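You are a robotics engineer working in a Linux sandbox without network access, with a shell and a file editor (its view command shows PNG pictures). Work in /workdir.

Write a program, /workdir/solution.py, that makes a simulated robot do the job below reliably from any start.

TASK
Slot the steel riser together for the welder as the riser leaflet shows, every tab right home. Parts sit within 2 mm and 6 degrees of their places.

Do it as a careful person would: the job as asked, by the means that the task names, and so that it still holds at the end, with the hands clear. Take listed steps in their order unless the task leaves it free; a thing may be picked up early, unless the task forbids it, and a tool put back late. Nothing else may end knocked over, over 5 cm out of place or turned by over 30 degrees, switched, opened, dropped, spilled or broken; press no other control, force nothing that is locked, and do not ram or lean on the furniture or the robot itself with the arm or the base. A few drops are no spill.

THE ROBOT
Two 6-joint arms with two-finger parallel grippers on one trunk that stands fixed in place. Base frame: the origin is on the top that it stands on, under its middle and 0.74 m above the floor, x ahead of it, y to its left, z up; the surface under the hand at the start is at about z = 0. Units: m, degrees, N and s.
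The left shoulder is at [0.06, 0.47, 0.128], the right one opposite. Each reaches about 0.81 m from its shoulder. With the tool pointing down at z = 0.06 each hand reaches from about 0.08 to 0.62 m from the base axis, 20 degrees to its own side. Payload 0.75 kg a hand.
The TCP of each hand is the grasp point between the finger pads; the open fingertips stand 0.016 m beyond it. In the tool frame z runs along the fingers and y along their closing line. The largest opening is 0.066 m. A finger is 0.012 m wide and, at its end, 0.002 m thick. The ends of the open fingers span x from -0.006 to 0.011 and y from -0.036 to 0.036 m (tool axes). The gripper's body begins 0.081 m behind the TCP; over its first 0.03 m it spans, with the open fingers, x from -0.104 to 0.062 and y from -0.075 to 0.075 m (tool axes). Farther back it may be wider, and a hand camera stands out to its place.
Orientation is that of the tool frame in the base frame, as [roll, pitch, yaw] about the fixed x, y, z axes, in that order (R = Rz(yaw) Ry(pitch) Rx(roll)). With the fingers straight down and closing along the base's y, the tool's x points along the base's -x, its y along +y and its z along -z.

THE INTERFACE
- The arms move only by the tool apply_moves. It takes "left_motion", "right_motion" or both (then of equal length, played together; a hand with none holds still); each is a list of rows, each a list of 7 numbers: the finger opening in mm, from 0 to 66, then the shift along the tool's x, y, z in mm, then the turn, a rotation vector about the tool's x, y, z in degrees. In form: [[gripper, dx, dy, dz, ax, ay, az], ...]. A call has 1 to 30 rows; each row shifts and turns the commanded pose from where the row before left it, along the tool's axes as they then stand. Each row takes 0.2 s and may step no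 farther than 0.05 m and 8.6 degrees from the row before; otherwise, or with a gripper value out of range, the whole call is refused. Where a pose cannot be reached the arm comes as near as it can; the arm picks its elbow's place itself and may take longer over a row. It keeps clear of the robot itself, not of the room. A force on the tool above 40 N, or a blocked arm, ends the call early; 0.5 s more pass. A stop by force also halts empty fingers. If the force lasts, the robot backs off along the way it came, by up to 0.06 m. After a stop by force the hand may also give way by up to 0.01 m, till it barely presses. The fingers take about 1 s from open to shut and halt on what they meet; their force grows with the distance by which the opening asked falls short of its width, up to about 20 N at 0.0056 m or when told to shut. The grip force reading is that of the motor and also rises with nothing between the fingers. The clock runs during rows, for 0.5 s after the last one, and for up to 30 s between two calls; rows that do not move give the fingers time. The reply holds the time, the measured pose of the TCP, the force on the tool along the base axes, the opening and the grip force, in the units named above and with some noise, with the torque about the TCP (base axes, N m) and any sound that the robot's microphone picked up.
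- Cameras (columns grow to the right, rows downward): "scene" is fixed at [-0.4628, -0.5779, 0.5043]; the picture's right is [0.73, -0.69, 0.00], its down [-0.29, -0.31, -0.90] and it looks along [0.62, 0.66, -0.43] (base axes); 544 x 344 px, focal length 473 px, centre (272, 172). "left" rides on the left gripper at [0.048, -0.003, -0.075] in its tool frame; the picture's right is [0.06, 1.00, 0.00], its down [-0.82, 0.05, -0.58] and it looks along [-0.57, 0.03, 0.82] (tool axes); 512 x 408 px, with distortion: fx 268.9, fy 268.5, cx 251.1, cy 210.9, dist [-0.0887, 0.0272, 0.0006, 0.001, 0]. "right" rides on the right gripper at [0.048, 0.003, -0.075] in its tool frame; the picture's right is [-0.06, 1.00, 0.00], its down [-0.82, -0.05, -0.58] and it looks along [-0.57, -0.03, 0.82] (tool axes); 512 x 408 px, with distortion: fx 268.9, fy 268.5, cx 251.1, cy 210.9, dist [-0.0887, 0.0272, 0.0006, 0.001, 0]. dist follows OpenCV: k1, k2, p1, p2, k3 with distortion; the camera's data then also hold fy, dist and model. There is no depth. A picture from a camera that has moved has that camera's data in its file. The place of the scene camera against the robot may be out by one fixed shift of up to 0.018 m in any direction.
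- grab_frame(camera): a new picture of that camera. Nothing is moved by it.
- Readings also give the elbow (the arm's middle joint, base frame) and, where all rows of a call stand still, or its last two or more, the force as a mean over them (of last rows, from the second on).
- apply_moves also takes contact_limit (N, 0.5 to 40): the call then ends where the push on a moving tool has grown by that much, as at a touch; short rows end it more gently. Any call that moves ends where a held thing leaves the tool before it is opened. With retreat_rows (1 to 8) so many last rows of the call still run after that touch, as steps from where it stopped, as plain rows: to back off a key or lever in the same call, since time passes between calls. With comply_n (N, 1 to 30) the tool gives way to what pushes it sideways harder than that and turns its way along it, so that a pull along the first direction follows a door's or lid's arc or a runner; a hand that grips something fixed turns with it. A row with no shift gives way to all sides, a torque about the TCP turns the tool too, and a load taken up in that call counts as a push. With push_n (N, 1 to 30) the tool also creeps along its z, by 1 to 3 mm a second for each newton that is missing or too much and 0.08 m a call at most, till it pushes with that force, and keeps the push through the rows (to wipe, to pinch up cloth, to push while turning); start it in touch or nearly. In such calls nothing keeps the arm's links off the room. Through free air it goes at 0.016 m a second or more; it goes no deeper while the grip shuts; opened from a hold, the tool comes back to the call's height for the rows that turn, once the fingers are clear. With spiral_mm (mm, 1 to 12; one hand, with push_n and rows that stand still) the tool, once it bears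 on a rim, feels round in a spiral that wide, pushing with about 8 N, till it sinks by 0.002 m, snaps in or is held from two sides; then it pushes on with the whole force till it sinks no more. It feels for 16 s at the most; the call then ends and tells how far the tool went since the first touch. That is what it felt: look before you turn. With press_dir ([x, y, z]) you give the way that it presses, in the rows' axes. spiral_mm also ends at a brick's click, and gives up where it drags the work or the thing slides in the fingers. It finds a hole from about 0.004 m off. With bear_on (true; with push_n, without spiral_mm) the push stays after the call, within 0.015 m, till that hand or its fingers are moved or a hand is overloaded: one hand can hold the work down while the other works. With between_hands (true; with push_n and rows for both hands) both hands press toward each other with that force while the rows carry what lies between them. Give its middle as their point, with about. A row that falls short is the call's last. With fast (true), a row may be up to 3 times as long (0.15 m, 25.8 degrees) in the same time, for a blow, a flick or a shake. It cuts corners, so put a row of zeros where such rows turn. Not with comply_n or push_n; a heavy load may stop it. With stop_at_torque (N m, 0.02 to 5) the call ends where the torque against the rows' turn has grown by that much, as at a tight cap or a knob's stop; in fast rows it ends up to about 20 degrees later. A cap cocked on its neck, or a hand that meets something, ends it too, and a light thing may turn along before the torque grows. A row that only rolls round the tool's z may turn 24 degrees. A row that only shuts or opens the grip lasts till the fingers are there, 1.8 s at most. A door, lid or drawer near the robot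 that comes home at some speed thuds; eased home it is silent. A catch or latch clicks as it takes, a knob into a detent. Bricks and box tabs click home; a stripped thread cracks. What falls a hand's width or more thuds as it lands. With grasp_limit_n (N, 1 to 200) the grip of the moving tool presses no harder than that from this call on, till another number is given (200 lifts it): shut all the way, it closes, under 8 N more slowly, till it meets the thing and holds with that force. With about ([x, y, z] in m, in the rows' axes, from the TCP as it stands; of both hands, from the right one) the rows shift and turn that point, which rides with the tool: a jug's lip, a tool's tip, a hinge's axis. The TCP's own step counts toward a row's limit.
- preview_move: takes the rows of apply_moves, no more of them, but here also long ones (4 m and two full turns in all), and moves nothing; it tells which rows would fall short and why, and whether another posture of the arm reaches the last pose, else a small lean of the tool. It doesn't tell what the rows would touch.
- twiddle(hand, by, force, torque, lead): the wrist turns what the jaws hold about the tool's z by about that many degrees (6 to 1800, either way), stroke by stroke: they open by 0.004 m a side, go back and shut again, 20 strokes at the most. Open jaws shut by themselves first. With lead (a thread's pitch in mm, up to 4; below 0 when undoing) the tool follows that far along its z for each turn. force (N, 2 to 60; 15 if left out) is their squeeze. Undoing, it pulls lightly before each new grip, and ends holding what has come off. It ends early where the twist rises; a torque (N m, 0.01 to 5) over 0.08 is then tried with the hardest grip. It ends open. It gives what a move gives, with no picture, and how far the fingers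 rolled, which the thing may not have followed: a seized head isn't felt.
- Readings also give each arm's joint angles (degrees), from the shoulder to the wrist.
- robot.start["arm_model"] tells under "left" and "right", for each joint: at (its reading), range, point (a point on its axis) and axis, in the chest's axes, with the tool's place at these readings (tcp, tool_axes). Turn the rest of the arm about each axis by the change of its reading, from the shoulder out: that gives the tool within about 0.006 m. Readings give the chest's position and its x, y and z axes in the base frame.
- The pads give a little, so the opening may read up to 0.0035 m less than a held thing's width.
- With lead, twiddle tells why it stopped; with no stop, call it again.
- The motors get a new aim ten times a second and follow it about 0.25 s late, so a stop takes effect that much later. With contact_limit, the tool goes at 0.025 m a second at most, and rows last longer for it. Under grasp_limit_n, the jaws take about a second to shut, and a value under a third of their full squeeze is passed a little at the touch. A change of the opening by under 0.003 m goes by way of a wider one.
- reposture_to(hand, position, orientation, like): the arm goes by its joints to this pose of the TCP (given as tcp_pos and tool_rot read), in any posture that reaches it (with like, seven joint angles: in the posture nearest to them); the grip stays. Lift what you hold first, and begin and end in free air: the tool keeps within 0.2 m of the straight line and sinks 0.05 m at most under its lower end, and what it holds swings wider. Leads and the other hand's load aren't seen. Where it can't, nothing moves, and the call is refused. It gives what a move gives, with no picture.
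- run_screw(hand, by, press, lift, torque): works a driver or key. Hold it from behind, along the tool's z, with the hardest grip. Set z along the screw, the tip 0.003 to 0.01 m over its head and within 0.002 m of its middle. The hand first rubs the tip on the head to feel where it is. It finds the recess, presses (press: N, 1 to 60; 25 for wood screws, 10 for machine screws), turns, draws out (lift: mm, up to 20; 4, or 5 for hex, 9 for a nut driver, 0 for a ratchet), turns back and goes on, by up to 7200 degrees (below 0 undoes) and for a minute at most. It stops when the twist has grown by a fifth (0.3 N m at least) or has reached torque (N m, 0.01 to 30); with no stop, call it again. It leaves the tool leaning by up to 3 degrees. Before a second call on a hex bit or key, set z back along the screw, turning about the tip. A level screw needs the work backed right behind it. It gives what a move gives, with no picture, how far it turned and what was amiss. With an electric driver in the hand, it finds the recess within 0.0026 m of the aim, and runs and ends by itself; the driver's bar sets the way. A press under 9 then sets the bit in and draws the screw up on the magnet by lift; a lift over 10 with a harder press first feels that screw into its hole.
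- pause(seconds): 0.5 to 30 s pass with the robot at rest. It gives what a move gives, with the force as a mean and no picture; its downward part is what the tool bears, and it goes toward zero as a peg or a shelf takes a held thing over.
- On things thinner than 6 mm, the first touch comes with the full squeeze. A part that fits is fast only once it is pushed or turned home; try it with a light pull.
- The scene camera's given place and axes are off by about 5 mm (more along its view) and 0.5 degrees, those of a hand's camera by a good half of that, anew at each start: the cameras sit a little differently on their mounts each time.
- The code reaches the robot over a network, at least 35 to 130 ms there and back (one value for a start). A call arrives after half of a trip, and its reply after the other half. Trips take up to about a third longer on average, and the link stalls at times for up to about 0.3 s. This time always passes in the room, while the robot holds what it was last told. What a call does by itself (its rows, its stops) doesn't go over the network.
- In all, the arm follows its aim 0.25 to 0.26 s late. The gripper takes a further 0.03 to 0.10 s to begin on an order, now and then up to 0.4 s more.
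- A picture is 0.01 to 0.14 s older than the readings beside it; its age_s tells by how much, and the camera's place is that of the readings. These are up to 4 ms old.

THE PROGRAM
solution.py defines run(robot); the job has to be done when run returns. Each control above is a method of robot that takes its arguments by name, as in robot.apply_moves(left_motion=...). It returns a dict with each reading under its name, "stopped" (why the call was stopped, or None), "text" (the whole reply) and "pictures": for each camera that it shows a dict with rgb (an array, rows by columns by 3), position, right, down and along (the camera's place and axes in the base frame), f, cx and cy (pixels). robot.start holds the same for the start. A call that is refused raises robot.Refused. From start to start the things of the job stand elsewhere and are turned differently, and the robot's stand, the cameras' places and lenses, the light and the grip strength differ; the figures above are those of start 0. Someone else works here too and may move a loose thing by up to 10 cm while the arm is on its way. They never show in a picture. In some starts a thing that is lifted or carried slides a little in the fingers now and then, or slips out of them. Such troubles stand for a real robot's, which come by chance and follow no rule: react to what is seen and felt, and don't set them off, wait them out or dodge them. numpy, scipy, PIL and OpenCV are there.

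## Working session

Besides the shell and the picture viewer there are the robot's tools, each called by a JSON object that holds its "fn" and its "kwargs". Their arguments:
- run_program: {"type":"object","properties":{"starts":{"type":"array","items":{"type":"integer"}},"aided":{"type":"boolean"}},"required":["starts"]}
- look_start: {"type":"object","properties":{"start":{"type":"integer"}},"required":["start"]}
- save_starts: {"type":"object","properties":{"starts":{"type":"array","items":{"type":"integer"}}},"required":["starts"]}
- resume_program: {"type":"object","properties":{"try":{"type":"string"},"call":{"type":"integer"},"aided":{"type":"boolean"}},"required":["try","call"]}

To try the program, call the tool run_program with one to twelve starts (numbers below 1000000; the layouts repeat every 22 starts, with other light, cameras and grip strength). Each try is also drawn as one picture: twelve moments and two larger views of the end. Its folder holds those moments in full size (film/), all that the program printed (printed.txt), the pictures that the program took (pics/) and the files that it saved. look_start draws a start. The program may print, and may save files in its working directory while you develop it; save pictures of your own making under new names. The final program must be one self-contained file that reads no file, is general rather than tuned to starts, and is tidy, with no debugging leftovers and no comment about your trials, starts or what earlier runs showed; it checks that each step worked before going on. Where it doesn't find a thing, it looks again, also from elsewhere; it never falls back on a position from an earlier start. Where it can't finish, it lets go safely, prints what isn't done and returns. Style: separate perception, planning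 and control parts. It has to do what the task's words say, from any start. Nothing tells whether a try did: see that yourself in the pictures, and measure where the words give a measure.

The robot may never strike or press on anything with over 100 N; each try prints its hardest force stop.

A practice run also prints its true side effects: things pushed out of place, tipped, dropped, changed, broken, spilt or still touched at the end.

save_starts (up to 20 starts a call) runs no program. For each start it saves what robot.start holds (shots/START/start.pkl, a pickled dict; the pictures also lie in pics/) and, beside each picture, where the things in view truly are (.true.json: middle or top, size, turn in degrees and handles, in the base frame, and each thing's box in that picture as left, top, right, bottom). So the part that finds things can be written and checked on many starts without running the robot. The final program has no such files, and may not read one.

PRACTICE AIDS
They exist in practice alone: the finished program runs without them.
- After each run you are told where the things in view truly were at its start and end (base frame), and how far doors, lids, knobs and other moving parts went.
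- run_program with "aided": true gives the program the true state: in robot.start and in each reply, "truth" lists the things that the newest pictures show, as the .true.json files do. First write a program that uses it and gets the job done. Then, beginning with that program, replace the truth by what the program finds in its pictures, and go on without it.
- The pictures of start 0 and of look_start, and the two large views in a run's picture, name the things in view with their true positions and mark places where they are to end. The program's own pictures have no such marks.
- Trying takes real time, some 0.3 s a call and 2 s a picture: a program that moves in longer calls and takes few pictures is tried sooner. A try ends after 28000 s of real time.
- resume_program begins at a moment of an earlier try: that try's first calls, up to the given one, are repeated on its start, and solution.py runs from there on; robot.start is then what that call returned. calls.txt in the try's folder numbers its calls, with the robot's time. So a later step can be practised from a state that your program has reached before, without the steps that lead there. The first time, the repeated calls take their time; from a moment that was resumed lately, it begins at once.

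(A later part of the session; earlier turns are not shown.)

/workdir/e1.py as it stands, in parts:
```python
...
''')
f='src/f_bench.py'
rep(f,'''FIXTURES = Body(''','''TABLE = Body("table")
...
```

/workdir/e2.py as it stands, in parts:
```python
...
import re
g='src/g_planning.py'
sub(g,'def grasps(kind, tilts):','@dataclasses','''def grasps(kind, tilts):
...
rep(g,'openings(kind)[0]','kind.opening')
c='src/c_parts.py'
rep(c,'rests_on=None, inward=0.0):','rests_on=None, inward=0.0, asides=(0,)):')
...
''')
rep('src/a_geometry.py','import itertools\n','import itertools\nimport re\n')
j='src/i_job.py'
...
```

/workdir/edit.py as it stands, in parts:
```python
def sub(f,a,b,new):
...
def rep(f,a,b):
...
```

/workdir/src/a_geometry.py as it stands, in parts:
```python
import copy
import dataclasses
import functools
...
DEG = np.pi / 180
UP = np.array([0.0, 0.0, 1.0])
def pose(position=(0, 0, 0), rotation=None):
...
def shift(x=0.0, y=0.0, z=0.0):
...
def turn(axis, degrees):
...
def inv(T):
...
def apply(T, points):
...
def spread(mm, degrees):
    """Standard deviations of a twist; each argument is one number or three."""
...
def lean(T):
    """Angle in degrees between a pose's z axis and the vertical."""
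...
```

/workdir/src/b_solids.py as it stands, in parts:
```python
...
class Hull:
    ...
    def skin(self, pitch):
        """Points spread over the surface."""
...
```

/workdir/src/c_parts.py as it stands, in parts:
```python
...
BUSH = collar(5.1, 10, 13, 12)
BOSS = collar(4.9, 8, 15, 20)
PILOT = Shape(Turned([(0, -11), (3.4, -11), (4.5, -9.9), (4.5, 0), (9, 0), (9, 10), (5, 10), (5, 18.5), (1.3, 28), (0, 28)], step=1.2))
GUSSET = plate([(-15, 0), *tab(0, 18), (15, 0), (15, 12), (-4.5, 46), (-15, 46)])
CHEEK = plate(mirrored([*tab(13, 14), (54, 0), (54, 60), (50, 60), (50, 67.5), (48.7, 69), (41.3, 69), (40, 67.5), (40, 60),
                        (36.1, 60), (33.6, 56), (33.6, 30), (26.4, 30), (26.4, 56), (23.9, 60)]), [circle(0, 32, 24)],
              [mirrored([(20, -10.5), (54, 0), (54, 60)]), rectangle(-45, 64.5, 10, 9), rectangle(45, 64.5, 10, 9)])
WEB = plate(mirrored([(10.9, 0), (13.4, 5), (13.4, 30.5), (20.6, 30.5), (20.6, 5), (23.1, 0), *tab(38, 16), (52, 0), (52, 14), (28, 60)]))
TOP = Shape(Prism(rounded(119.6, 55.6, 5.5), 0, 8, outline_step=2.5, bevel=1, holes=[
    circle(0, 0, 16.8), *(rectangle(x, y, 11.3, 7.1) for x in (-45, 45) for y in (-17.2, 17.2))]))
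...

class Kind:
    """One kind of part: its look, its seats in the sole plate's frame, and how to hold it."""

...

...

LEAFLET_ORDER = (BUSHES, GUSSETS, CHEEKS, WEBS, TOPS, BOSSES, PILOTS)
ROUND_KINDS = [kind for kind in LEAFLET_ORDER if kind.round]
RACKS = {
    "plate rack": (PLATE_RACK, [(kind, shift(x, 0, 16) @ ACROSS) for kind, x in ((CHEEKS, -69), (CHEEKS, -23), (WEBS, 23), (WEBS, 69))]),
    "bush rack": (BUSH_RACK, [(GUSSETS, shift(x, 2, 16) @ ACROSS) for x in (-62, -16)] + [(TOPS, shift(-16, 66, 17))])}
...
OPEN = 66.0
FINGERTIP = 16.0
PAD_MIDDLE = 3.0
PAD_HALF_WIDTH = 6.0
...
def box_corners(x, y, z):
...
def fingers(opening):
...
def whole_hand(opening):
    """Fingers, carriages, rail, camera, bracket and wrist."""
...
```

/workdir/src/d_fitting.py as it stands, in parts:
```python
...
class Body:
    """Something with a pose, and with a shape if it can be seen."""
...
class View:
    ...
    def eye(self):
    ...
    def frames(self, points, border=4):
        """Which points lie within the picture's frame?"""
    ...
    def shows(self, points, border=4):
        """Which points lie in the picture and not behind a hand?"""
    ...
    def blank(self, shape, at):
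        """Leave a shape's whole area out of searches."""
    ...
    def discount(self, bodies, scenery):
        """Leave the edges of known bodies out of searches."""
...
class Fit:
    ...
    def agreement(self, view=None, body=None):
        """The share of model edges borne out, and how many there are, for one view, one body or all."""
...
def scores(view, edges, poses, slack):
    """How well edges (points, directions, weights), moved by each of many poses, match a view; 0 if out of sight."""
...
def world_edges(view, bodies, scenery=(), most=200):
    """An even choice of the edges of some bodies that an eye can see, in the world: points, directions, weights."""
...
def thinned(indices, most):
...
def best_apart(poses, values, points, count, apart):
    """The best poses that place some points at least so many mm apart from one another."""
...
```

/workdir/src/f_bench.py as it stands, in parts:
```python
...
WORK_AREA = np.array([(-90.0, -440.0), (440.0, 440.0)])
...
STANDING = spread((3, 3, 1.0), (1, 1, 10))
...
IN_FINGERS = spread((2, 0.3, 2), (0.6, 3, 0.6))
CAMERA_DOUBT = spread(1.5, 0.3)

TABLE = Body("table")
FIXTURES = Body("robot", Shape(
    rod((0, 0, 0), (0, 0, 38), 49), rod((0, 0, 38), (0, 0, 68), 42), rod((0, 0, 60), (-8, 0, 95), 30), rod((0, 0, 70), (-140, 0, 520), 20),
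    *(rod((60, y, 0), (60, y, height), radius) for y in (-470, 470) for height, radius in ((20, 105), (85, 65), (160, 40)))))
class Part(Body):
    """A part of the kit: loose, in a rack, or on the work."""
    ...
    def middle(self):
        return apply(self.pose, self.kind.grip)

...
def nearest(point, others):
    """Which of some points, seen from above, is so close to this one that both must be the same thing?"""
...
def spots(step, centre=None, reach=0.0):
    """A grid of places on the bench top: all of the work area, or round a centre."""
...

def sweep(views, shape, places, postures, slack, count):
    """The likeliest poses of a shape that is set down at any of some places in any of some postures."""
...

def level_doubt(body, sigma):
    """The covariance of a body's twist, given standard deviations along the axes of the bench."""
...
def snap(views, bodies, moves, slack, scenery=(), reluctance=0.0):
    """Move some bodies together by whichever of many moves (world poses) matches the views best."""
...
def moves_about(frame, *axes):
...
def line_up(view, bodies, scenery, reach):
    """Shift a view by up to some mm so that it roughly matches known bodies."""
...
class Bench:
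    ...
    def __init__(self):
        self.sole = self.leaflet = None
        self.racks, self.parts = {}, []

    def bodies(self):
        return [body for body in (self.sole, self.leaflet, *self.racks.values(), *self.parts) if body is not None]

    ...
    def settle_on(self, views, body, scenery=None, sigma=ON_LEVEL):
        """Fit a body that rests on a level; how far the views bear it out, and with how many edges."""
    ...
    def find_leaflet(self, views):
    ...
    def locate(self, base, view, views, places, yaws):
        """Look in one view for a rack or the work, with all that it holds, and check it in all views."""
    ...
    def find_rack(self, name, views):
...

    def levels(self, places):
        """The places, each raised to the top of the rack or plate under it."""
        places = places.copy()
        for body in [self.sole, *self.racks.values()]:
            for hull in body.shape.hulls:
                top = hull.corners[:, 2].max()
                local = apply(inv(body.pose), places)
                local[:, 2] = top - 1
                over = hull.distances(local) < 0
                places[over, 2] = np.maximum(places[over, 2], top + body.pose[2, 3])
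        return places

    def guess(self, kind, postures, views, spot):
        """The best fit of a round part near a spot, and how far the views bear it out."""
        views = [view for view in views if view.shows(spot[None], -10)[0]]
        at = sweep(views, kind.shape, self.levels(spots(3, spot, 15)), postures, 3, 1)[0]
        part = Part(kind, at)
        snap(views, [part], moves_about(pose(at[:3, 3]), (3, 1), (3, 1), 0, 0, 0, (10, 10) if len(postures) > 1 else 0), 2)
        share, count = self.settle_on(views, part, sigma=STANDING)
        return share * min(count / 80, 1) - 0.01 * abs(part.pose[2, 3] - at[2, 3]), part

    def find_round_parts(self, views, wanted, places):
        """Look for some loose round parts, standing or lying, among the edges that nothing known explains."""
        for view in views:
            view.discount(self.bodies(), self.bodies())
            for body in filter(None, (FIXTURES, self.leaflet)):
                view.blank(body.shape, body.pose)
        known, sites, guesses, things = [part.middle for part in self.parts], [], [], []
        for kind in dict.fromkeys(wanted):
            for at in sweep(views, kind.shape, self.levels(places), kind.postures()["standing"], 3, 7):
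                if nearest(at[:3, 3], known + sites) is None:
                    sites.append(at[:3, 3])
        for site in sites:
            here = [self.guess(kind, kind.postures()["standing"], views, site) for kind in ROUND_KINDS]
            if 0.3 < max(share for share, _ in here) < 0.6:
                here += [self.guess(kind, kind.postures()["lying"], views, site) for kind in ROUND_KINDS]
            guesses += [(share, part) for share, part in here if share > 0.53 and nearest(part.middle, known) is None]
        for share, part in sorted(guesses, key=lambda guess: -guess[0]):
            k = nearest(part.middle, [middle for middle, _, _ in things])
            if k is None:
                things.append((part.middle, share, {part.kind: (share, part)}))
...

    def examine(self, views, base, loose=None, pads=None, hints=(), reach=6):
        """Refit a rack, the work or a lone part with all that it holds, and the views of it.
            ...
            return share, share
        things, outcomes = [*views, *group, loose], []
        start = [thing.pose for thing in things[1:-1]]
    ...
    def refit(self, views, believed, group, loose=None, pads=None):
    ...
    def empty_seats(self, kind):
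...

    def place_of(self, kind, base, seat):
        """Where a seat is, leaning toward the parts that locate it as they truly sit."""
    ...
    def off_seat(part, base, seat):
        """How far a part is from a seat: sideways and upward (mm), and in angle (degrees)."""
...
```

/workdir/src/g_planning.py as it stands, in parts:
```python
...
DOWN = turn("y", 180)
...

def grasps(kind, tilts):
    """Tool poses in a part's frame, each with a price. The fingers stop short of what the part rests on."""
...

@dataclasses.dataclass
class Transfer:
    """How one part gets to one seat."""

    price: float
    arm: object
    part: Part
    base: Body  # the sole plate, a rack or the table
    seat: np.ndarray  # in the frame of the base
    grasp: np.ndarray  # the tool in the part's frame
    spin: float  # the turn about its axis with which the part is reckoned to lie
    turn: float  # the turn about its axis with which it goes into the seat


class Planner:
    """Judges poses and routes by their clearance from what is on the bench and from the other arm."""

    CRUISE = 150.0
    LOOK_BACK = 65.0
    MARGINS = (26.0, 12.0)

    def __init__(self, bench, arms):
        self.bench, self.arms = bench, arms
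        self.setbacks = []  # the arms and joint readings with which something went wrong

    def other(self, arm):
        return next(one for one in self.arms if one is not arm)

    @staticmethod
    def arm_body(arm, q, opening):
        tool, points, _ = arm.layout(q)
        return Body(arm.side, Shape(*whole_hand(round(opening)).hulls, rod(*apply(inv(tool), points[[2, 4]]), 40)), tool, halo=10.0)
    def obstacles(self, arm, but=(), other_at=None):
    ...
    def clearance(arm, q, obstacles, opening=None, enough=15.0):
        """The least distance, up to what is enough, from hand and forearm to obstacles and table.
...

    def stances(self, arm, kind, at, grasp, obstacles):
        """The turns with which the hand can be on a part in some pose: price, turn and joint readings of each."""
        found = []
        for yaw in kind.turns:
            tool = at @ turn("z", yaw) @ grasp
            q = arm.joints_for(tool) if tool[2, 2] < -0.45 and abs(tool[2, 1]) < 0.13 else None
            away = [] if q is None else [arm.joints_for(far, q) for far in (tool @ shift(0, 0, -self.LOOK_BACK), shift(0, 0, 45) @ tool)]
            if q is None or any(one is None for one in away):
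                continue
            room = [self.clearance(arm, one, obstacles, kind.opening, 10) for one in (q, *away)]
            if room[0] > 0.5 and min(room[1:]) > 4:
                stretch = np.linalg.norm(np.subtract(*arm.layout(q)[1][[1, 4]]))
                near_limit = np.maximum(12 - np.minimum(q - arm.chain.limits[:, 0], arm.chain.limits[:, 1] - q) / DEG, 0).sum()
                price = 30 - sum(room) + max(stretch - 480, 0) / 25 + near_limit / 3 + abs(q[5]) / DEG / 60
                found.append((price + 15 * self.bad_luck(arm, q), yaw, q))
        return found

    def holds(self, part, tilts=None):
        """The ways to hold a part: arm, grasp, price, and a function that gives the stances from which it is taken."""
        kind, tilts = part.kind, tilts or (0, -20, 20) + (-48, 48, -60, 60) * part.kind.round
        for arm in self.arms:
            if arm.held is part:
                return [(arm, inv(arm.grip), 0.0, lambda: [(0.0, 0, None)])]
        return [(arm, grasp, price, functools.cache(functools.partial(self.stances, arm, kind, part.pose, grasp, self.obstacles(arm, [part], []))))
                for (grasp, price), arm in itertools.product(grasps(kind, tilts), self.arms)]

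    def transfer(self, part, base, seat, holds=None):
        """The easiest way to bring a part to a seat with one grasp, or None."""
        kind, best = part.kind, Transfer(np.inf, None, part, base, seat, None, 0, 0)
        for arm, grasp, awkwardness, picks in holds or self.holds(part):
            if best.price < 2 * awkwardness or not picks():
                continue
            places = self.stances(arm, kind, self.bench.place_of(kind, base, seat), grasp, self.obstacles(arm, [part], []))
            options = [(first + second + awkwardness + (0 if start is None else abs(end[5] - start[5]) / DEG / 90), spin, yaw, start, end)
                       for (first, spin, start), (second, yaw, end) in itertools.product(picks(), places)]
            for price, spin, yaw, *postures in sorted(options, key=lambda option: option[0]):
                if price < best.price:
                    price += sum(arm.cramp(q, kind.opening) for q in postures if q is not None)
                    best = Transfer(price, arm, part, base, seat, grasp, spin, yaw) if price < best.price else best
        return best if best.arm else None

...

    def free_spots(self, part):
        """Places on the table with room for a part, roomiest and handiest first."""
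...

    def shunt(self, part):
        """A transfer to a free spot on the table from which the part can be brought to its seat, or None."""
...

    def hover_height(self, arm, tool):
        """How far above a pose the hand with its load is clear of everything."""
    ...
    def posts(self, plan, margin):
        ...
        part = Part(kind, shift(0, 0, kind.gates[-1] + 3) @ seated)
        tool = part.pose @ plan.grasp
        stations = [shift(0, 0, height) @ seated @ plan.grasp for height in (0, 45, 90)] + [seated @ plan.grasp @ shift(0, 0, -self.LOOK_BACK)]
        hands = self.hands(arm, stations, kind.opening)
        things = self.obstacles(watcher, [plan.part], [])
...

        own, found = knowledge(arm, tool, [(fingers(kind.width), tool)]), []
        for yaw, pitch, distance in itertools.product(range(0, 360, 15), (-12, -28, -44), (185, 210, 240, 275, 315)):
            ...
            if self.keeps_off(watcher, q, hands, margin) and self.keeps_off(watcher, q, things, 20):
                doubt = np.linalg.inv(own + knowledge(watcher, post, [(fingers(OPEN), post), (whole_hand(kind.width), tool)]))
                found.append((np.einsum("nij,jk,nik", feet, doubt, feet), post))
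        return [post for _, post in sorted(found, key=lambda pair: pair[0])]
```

```bash
cd /workdir && python - <<'EOF'
from edit import *
rep('src/a_geometry.py','import copy\n','import contextlib\nimport copy\n')
f='src/c_parts.py'
sub(f,'class Kind:','LEAFLET_ORDER =','''@dataclasses.dataclass(eq=False)
class Kind:
    """One kind of part: its look, where it goes, and how to hold it."""

    name: str
    shape: Shape
    mass: float
    turns: tuple  # the turns about its z axis that leave it the same
    seats: list  # in the sole plate's frame
    gates: tuple  # the heights over its seat at which it has to enter something
    width: float  # across the pads
    grips: tuple  # points (x, z) between the pads, the usual one first
    depth: float  # how far the fingertips reach past such a point
    rolls: tuple  # the turns about its x axis with which it may lie or lean after a fall
    edges: tuple = ()  # height, width and finger opening where it can be taken by two edges once it has fallen over
    rests_on: "Kind" = None  # what locates it, if not the sole plate
    inward: float = 0.0  # how far toward the middle it keeps while it passes its neighbours

    def __post_init__(self):
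        self.round = len(self.turns) > 2
        self.spins = (0,) if len(self.turns) > 1 else (0, 180)
        self.height = self.shape.bounds[1][2]
        self.middle = self.grips[0][1] * UP if self.round else np.mean(self.shape.bounds, 0)
        self.skin = np.concatenate([hull.skin(8) for hull in self.shape.hulls])

    def at_rest(self, attitude):
        """Its pose on a level at the origin when it is turned as in some pose."""
        centred = pose(rotation=attitude[:3, :3]) @ shift(*-self.middle)
        lying = self.round and abs(attitude[2, 2]) < 0.01
        return shift(0, 0, self.width / 2 if lying else -apply(centred, self.skin)[:, 2].min()) @ centred

    def postures(self, roll, step=20):
        """Its poses on a level at the origin when it is tipped about its x axis and turned in steps."""
        yaws = [0] if self.round and roll % 180 == 0 else range(0, 360, step)
        return [self.at_rest(turn("z", yaw) @ turn("x", roll)) for yaw in yaws]


ANY_TURN = tuple(range(0, 360, 15))
ACROSS = turn("z", 90)
TOPPLED = (30, 50, 70, 90, 105)

BUSHES = Kind("short bush", BUSH, 0.05, ANY_TURN, [shift(x) for x in (-74, 74)], gates=(10,),
              width=26, grips=((0, 9),), depth=7.3, rolls=(90, 180))
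GUSSETS = Kind("gusset", GUSSET, 0.06, (0,), [turn("z", yaw) @ shift(36) for yaw in (90, -90)], gates=(10.5,),
               width=6, grips=((-6, 30),), depth=9, rolls=(*TOPPLED, *np.negative(TOPPLED)), edges=(10, 30, 42))
CHEEKS = Kind("cheek plate", CHEEK, 0.28, (0, 180), [shift(0, y) for y in (-17, 17)], gates=(10.5,),
              width=6, grips=((0, 54), (-16, 54), (16, 54)), depth=6, rolls=TOPPLED, edges=(42, 52.8, 56.2), inward=4.0)
WEBS = Kind("cross web", WEB, 0.22, (0, 180), [shift(x) @ ACROSS for x in (-30, 30)], gates=(60, 30, 10.5),
            width=6, grips=((-1.3, 55),), depth=6, rolls=TOPPLED, edges=(19, 26.8, 30.2))
TOPS = Kind("top plate", TOP, 0.39, (0, 180), [shift(0, 0, 60)], gates=(9,),
            width=56, grips=((0, 4), (0, 9)), depth=8, rolls=(0, 15, 35), rests_on=CHEEKS)
BOSSES = Kind("tall boss", BOSS, 0.11, ANY_TURN, [shift(0, 0, 68)], gates=(8,),
              width=30, grips=((0, 13),), depth=9, rolls=(90, 180), rests_on=TOPS)
PILOTS = Kind("brass pilot", PILOT, 0.035, ANY_TURN, [shift(0, 0, 88)], gates=(11,),
              width=18, grips=((0, 7.5),), depth=5.8, rolls=(90,), rests_on=BOSSES)

''')

f='src/f_bench.py'
rep(f,'''CAMERA_DOUBT =''','''FALLEN = spread(5.0, 8.0)
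CAMERA_DOUBT =''')
rep(f,"apply(self.pose, self.kind.grip)","apply(self.pose, self.kind.middle)")
sub(f,'def sweep(','def level_doubt','''def relief(bodies):
    """A function that tells how high some bodies reach over any points."""
    corner, cell = WORK_AREA[0] - 200, 2.0
    heights = np.zeros(((WORK_AREA[1] + 200 - corner)[::-1] / cell).astype(int), np.float32)
    for corners in sorted((apply(body.pose, hull.corners) for body in bodies for hull in body.shape.hulls), key=lambda c: c[:, 2].max()):
        cv2.fillConvexPoly(heights, cv2.convexHull(np.round((corners[:, :2] - corner) / cell).astype(np.int32)), float(corners[:, 2].max()))

    def over(points):
        column, row = np.moveaxis(np.clip((points[..., :2] - corner) / cell + 0.5, 0, np.array(heights.shape[::-1]) - 1).astype(int), -1, 0)
        return heights[row, column]

    return over


def sweep(views, shape, places, postures, slack, count, lifts=0.0, apart=None):
    """The likeliest poses of a shape that is set down at any of some places in any of some postures.

    It may be lifted by a height for each posture and place.
    """
    size = np.linalg.norm(np.subtract(*shape.bounds))
    offsets = np.broadcast_to(places + np.multiply.outer(lifts, UP), (len(postures), len(places), 3))
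    values, cover = np.zeros(offsets.shape[:2]), np.full(len(places), 0.5)
    for view in views:
        shown = np.flatnonzero(view.shows(places, -size / 4) if size < 100 else view.frames(places, -size / 4))
        cover[shown] += size < 100
        tiles = np.unique(np.floor(places[shown, :2] / max(90, size)), axis=0, return_inverse=True)[1].ravel()
        for members in (shown[tiles == tile] for tile in np.unique(tiles)):
            centre = places[members].mean(0)
            moves = np.tile(np.eye(4), (len(members), 1, 1))
            for k, posture in enumerate(postures):
                moves[:, :3, 3] = offsets[k, members] - centre
                edges = world_edges(view, [Body("", shape, pose(centre) @ posture)], most=int(np.clip(size / 2, 40, 110)))
                values[k, members] += scores(view, edges, moves, slack)
    values /= np.sqrt(cover)
    best = np.unravel_index(np.argsort(-values, None)[:3000], values.shape)
    poses = np.array(postures)[best[0]]
    poses[:, :3, 3] += offsets[best]
    return best_apart(poses, values[best], box_corners(*np.transpose(shape.bounds)), count, apart or max(size / 4, 24))


''')
rep(f,'''        self.racks, self.parts = {}, []
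''','''        self.racks, self.parts = {}, []
        self.astray = []  # racks or the work that have been moved
        self.last_seen = None  # where the thing that was lost last had been
''')
sub(f,'    def levels(self','    def examine(','''    def levels(self, places):
        """The places, each raised to the top of the rack or plate under it."""
        return places + np.outer(relief([self.sole, *self.racks.values()])(places), UP)

    def guess(self, kind, postures, views, spot):
        """The best fit of a round part near a spot, and how far the views bear it out."""
        views = [view for view in views if view.shows(spot[None], -10)[0]]
        at = sweep(views, kind.shape, self.levels(spots(3, spot, 15)), postures, 3, 1)[0]
        part = Part(kind, at)
        snap(views, [part], moves_about(pose(at[:3, 3]), (3, 1), (3, 1), 0, 0, 0, (10, 10) if len(postures) > 1 else 0), 2)
        share, count = self.settle_on(views, part, sigma=STANDING)
        return share * min(count / 80, 1) - 0.01 * abs(part.pose[2, 3] - at[2, 3]), part

    def find_round_parts(self, views, wanted, places):
        """Look for some loose round parts, standing, lying or upended."""
        known, sites, guesses, things = [part.middle for part in self.parts if part.kind.round or part.seat is None], [], [], []
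        for kind in dict.fromkeys(wanted):
            for at in sweep(views, kind.shape, self.levels(places), kind.postures(0), 3, 7):
                if nearest(at[:3, 3], known + sites) is None:
                    sites.append(at[:3, 3])
        for site in sites:
            here = [self.guess(kind, kind.postures(0), views, site) for kind in ROUND_KINDS]
            if 0.3 < max(share for share, _ in here) < 0.65:
                here += [self.guess(kind, kind.postures(roll), views, site) for kind in ROUND_KINDS for roll in kind.rolls]
            guesses += [(share, part) for share, part in here if share > 0.53 and nearest(part.middle, known) is None]
        for share, part in sorted(guesses, key=lambda guess: -guess[0]):
            k = nearest(part.middle, [middle for middle, _, _ in things])
            if k is None:
                things.append((part.middle, share, {part.kind: (share, part)}))
            elif share > things[k][1] - 0.06:
                things[k][2].setdefault(part.kind, (share, part))
        table = np.array([[fits.get(kind, (0,))[0] for kind in wanted] for _, _, fits in things]).reshape(len(things), len(wanted))
        self.parts += [things[i][2][wanted[j]][1] for i, j in zip(*linear_sum_assignment(table, maximize=True)) if table[i, j]]

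    def find_fallen(self, kind, views, starts):
        """Fit a part from each of some poses, and keep the fit that explains most."""
        best = 0.0, None
        for at in starts:
            part = Part(kind, at)
            snap(views, [part], moves_about(pose(part.middle), (6, 2), (6, 2), (4, 4), 0, 0, (6, 3)), 3, self.bodies())
            share, count = self.settle_on(views, part, sigma=FALLEN)
            merit = np.mean([scores(view, world_edges(view, [part], self.bodies()), np.eye(4)[None], 2)[0] for view in views])
            if share > 0.55 and count > 80 and merit > best[0]:
                best = merit, part
        if best[1] is not None:
            self.parts.append(best[1])

    def tumbles(self, kind, views, places):
        """The likeliest poses of a flat part that lies or leans on whatever is at some places."""
        postures, heights = [at for roll in kind.rolls for at in kind.postures(roll, 9)], relief(self.bodies())
        feet = [apply(at, kind.skin[thinned(np.arange(len(kind.skin)), 120)]) for at in postures]
        lifts = np.array([np.maximum(heights(places[:, None] + points) - points[:, 2], 0).max(1) for points in feet])
        return sweep(views, kind.shape, places, postures, 6, 10, lifts, 14)

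    def take_stock(self, views, centre=None):
        """Look in some views, near a centre or all over the bench, for whatever is missing or has gone astray."""
        for base in list(self.astray):
            if any(self.locate(base, view, views, spots(10, centre, 130), range(0, 360, 8)) for view in views):
                self.astray.remove(base)
        for name in [name for name in RACKS if name not in self.racks]:
            self.find_rack(name, views)
        if self.leaflet is None:
            self.find_leaflet(views)
        for view in views:
            view.discount(self.bodies(), self.bodies())
            for body in filter(None, (FIXTURES, self.leaflet)):
                view.blank(body.shape, body.pose)
        if any(kind.round for kind in self.missing()):
            self.find_round_parts(views, [kind for kind in self.missing() if kind.round], spots(3, centre, 130))
        for kind in self.missing() if len(self.racks) == len(RACKS) else ():
            slots = [rack.pose @ slot for rack, slot in self.empty_slots(kind)] + [self.sole.pose @ seat for seat in self.empty_seats(kind)]
            self.find_fallen(kind, views, slots + ([] if kind.round else self.tumbles(kind, views, spots(6, centre, 110))))
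        for part in self.parts:
            if part.base is None and self.over(part, self.sole):
                part.base = self.sole
                part.seat = next((seat for seat in self.empty_seats(part.kind) if self.is_home(part, self.sole, seat)), None)

    def lose(self, body):
        """Take note that a thing is not where it was thought to be."""
        self.last_seen = apply(body.pose, np.mean(body.shape.bounds, 0))
        if body in self.parts:
            self.parts.remove(body)
        elif body not in self.astray:
            self.astray.append(body)

    def missing(self):
        """The kinds of the parts that have not been found."""
        return [kind for kind in LEAFLET_ORDER for _ in kind.seats[sum(part.kind is kind for part in self.parts):]]

''')
sub(f,'    def examine(','        things, outcomes','''    def examine(self, views, base, part, pads=None, hints=()):
        """Refit a rack, the work or a lone part with all that it holds, and the views of it.

        If pads is given (their frame, in the part's), the part is in the fingers of the hand that took the first view.
        With hints, it has just been let go near one of these poses. Gives how far the views bear out the base and the part.
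        """
        loose = part if pads is not None or hints else None
        group, scenery = [body for body in self.group(base) if body is not loose], [FIXTURES, *self.bodies()]
        believed = [view.pose for view in views]
        for view in views:
            line_up(view, group, scenery, 6)
        if loose is None:
            fit = self.refit(views, believed, group)
            return fit.agreement()[0], fit.agreement(body=part)[0]
''')
sub(f,'    def place_of(','    def place_of(','''    def empty_slots(self, kind):
        """The free places for a kind in the racks."""
        slots = [(rack, slot) for name, rack in self.racks.items() for one, slot in RACKS[name][1] if one is kind]
        taken = [part.pose[:3, 3] for part in self.parts if part.base is not None or part.pose[2, 3] < 25]
        return [(rack, slot) for rack, slot in slots if nearest((rack.pose @ slot)[:3, 3], taken) is None]

    @staticmethod
    def over(part, base):
        low, high = base.shape.bounds
        return bool(np.all(np.abs(apply(inv(base.pose), part.middle) - (low + high) / 2)[:2] < (high - low)[:2] / 2))

''')
s=open(f).read().rstrip('\n')+'''

    def is_home(self, part, base, seat):
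        aside, above, angle = self.off_seat(part, base, seat)
        return aside < (2.5 if base is self.sole else 6) and abs(above) < 1.6 and angle < 4.5


'''
open(f,'w').write(s)

f='src/g_planning.py'
sub(f,'def grasps(','@dataclasses.dataclass\nclass Transfer','''@dataclasses.dataclass
class Grasp:
    tool: np.ndarray  # in the part's frame
    width: float  # of the part between the pads
    opening: float  # of the fingers as they come and go
    price: float


def grasps(kind, tilts):
    """The usual grasps, tilted about the closing line. The fingers stop short of what the part rests on."""
    opening = min(kind.width + (12 if kind.width > 10 else 10), OPEN)
    for (x, z), tilt, spin in itertools.product(kind.grips, tilts, kind.spins):
        room = kind.depth if abs(tilt) < 90 else kind.height - z - 1.5
        depth = kind.depth if abs(tilt) == 90 else (room - PAD_HALF_WIDTH * np.sin(abs(tilt) * DEG)) / abs(np.cos(tilt * DEG))
        tool = shift(x, 0, z) @ turn("z", spin) @ turn("y", tilt) @ DOWN @ shift(-PAD_MIDDLE, 0, depth - FINGERTIP)
        yield Grasp(tool, kind.width, opening, abs(tilt) / 4 + np.hypot(*np.subtract((x, z), kind.grips[0])) / 2)


def edge_grasps(kind):
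    """Grasps by two edges of a plate that has fallen over. The fingers' lowest corners stop short of its lower face."""
    z, width, opening = kind.edges
    for side, tilt, spin in itertools.product((1, -1), (90, 50, 40), kind.spins):
        corner = shift(0, 0, z) @ turn("z", 90 + spin) @ shift(-2.3 * side) @ turn("y", side * tilt)
        yield Grasp(corner @ shift(side * PAD_HALF_WIDTH * (tilt < 90)) @ DOWN @ shift(-PAD_MIDDLE, 0, -FINGERTIP), width, opening, 12.0)


def cheapest(plans):
    return min(filter(None, plans), key=lambda plan: plan.price, default=None)


''')
rep(f,"    grasp: np.ndarray  # the tool in the part's frame\n","    grasp: Grasp\n")
sub(f,'    def stances(','    def free_spots(','''    def stances(self, arm, kind, at, grasp, obstacles):
        """The turns with which the hand can be on a part in some pose: price, turn and joint readings of each."""
        found = []
        for yaw in kind.turns:
            tool = at @ turn("z", yaw) @ grasp.tool
            q = arm.joints_for(tool) if tool[2, 2] < -0.45 and abs(tool[2, 1]) < (0.13 if kind.round else 0.8) else None
            away = [] if q is None else [arm.joints_for(far, q) for far in (tool @ shift(0, 0, -self.LOOK_BACK), shift(0, 0, 45) @ tool)]
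            if q is None or any(one is None for one in away):
                continue
            room = [self.clearance(arm, one, obstacles, grasp.opening, 10) for one in (q, *away)]
            if room[0] > 0.5 and min(room[1:]) > 4:
                stretch = np.linalg.norm(np.subtract(*arm.layout(q)[1][[1, 4]]))
                near_limit = np.maximum(12 - np.minimum(q - arm.chain.limits[:, 0], arm.chain.limits[:, 1] - q) / DEG, 0).sum()
                price = 30 - sum(room) + max(stretch - 480, 0) / 25 + near_limit / 3 + abs(q[5]) / DEG / 60
                found.append((price + 15 * self.bad_luck(arm, q), yaw, q))
        return found

    def holds(self, part, steep=(-48, 48, -60, 60)):
        """The ways to hold a part: arm, grasp, and a function that gives the stances from which it is taken."""
        kind = part.kind
        for arm in self.arms:
            if arm.held is part:
                return [(arm, dataclasses.replace(arm.grasp, tool=inv(arm.grip), price=0.0), lambda: [(0.0, 0, None)])]
        choice = [*grasps(kind, (0, -20, 20) + steep * kind.round), *(edge_grasps(kind) if kind.edges and lean(part.pose) > 20 else ())]
        return [(arm, grasp, functools.cache(functools.partial(self.stances, arm, kind, part.pose, grasp, self.obstacles(arm, [part], []))))
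                for grasp, arm in itertools.product(choice, self.arms)]

    def transfer(self, part, base, seat, holds=None):
        """The easiest way to bring a part to a seat with one grasp, or None."""
        kind, best = part.kind, Transfer(np.inf, None, part, base, seat, None, 0, 0)
        for arm, grasp, picks in holds or self.holds(part):
            if best.price < 2 * grasp.price or not picks():
                continue
            places = self.stances(arm, kind, self.bench.place_of(kind, base, seat), grasp, self.obstacles(arm, [part], []))
            options = [(first + second + grasp.price + (0 if start is None else abs(end[5] - start[5]) / DEG / 90), spin, yaw, start, end)
                       for (first, spin, start), (second, yaw, end) in itertools.product(picks(), places)]
            for price, spin, yaw, *postures in sorted(options, key=lambda option: option[0]):
                if price < best.price:
                    price += sum(arm.cramp(q, grasp.opening) for q in postures if q is not None)
                    best = Transfer(price, arm, part, base, seat, grasp, spin, yaw) if price < best.price else best
        return best if best.arm else None

    def next_step(self, kind):
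        """What to do next with a kind's parts: bring one to its seat, or else to where it can be gripped afresh."""
        spare, seats = self.bench.spare(kind), self.bench.empty_seats(kind)
        parts = [arm.held for arm in self.arms if arm.held] or [part for part in spare if part.base is self.bench.sole] or spare
        table = [[self.transfer(part, self.bench.sole, seat) for seat in seats] for part in parts]
        prices = np.array([[1e3 if plan is None else plan.price for plan in row] for row in table]).reshape(len(parts), len(seats))
        plan = cheapest(table[i][j] for i, j in zip(*linear_sum_assignment(prices)))
        if plan is None or plan.arm.held and plan.arm.fumbles > 1:
            return next(filter(None, map(self.shunt, parts)), plan)
        return plan

''')
sub(f,'    def shunt(','    def hover_height','''    def to_rack(self, part, holds=None):
        return cheapest(self.transfer(part, rack, slot, holds) for rack, slot in self.bench.empty_slots(part.kind))

    def shunt(self, part):
        """A transfer to a rack, or to a free spot on the table from which the part can go on, or None."""
        kind, holds = part.kind, self.holds(part, (-48, 48, -90, 90, -135, 135))
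        plans = [self.to_rack(part, holds)]
        postures = kind.postures(0, 45) * (not kind.edges) + kind.postures(90, 40) + kind.postures(-90, 40) * (len(kind.turns) == 1)
        for spot in self.free_spots(part):
            for at in [] if any(plans) else [spot @ posture for posture in postures]:
                first = self.transfer(part, TABLE, at, holds)
                before, part.pose = part.pose, at
                there = Part(kind, at)
                onward = first and (self.transfer(part, self.bench.sole, self.bench.empty_seats(kind)[0], self.holds(there))
                                    or self.to_rack(part, self.holds(there)))
                part.pose = before
                plans.append(onward and dataclasses.replace(first, price=first.price + onward.price))
        return cheapest(plans)

    def lay_aside(self, part):
        """A transfer that puts a held part down on the table just as it is held, or None."""
        resting = part.kind.at_rest(part.pose)
        return cheapest(self.transfer(part, TABLE, spot @ turn("z", yaw) @ resting) for spot in self.free_spots(part) for yaw in range(0, 360, 60))

''')
rep(f,"tool = part.pose @ plan.grasp\n","tool, grasp = part.pose @ plan.grasp.tool, plan.grasp\n")
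rep(f,"stations = [shift(0, 0, height) @ seated @ plan.grasp for height in (0, 45, 90)] + [seated @ plan.grasp @ shift(0, 0, -self.LOOK_BACK)]","stations = [shift(0, 0, height) @ seated @ grasp.tool for height in (0, 45, 90)] + [seated @ grasp.tool @ shift(0, 0, -self.LOOK_BACK)]")
rep(f,"self.hands(arm, stations, kind.opening)","self.hands(arm, stations, grasp.opening)")
rep(f,"fingers(kind.width)","fingers(grasp.width)")
rep(f,"whole_hand(kind.width)","whole_hand(grasp.width)")
rep(f,'found.append((np.einsum("nij,jk,nik", feet, doubt, feet), post))','found.append((np.einsum("nij,jk,nik", feet, doubt, feet) * (1 + 2 * self.bad_luck(watcher, q)), post))')
EOF
sed -n '/def shunt/,/def lay_aside/p' src/g_planning.py | head -3
```

```text
    def shunt(self, part):
        """A transfer to a rack, or to a free spot on the table from which the part can go on, or None."""
        kind, holds = part.kind, self.holds(part, (-48, 48, -90, 90, -135, 135))
```

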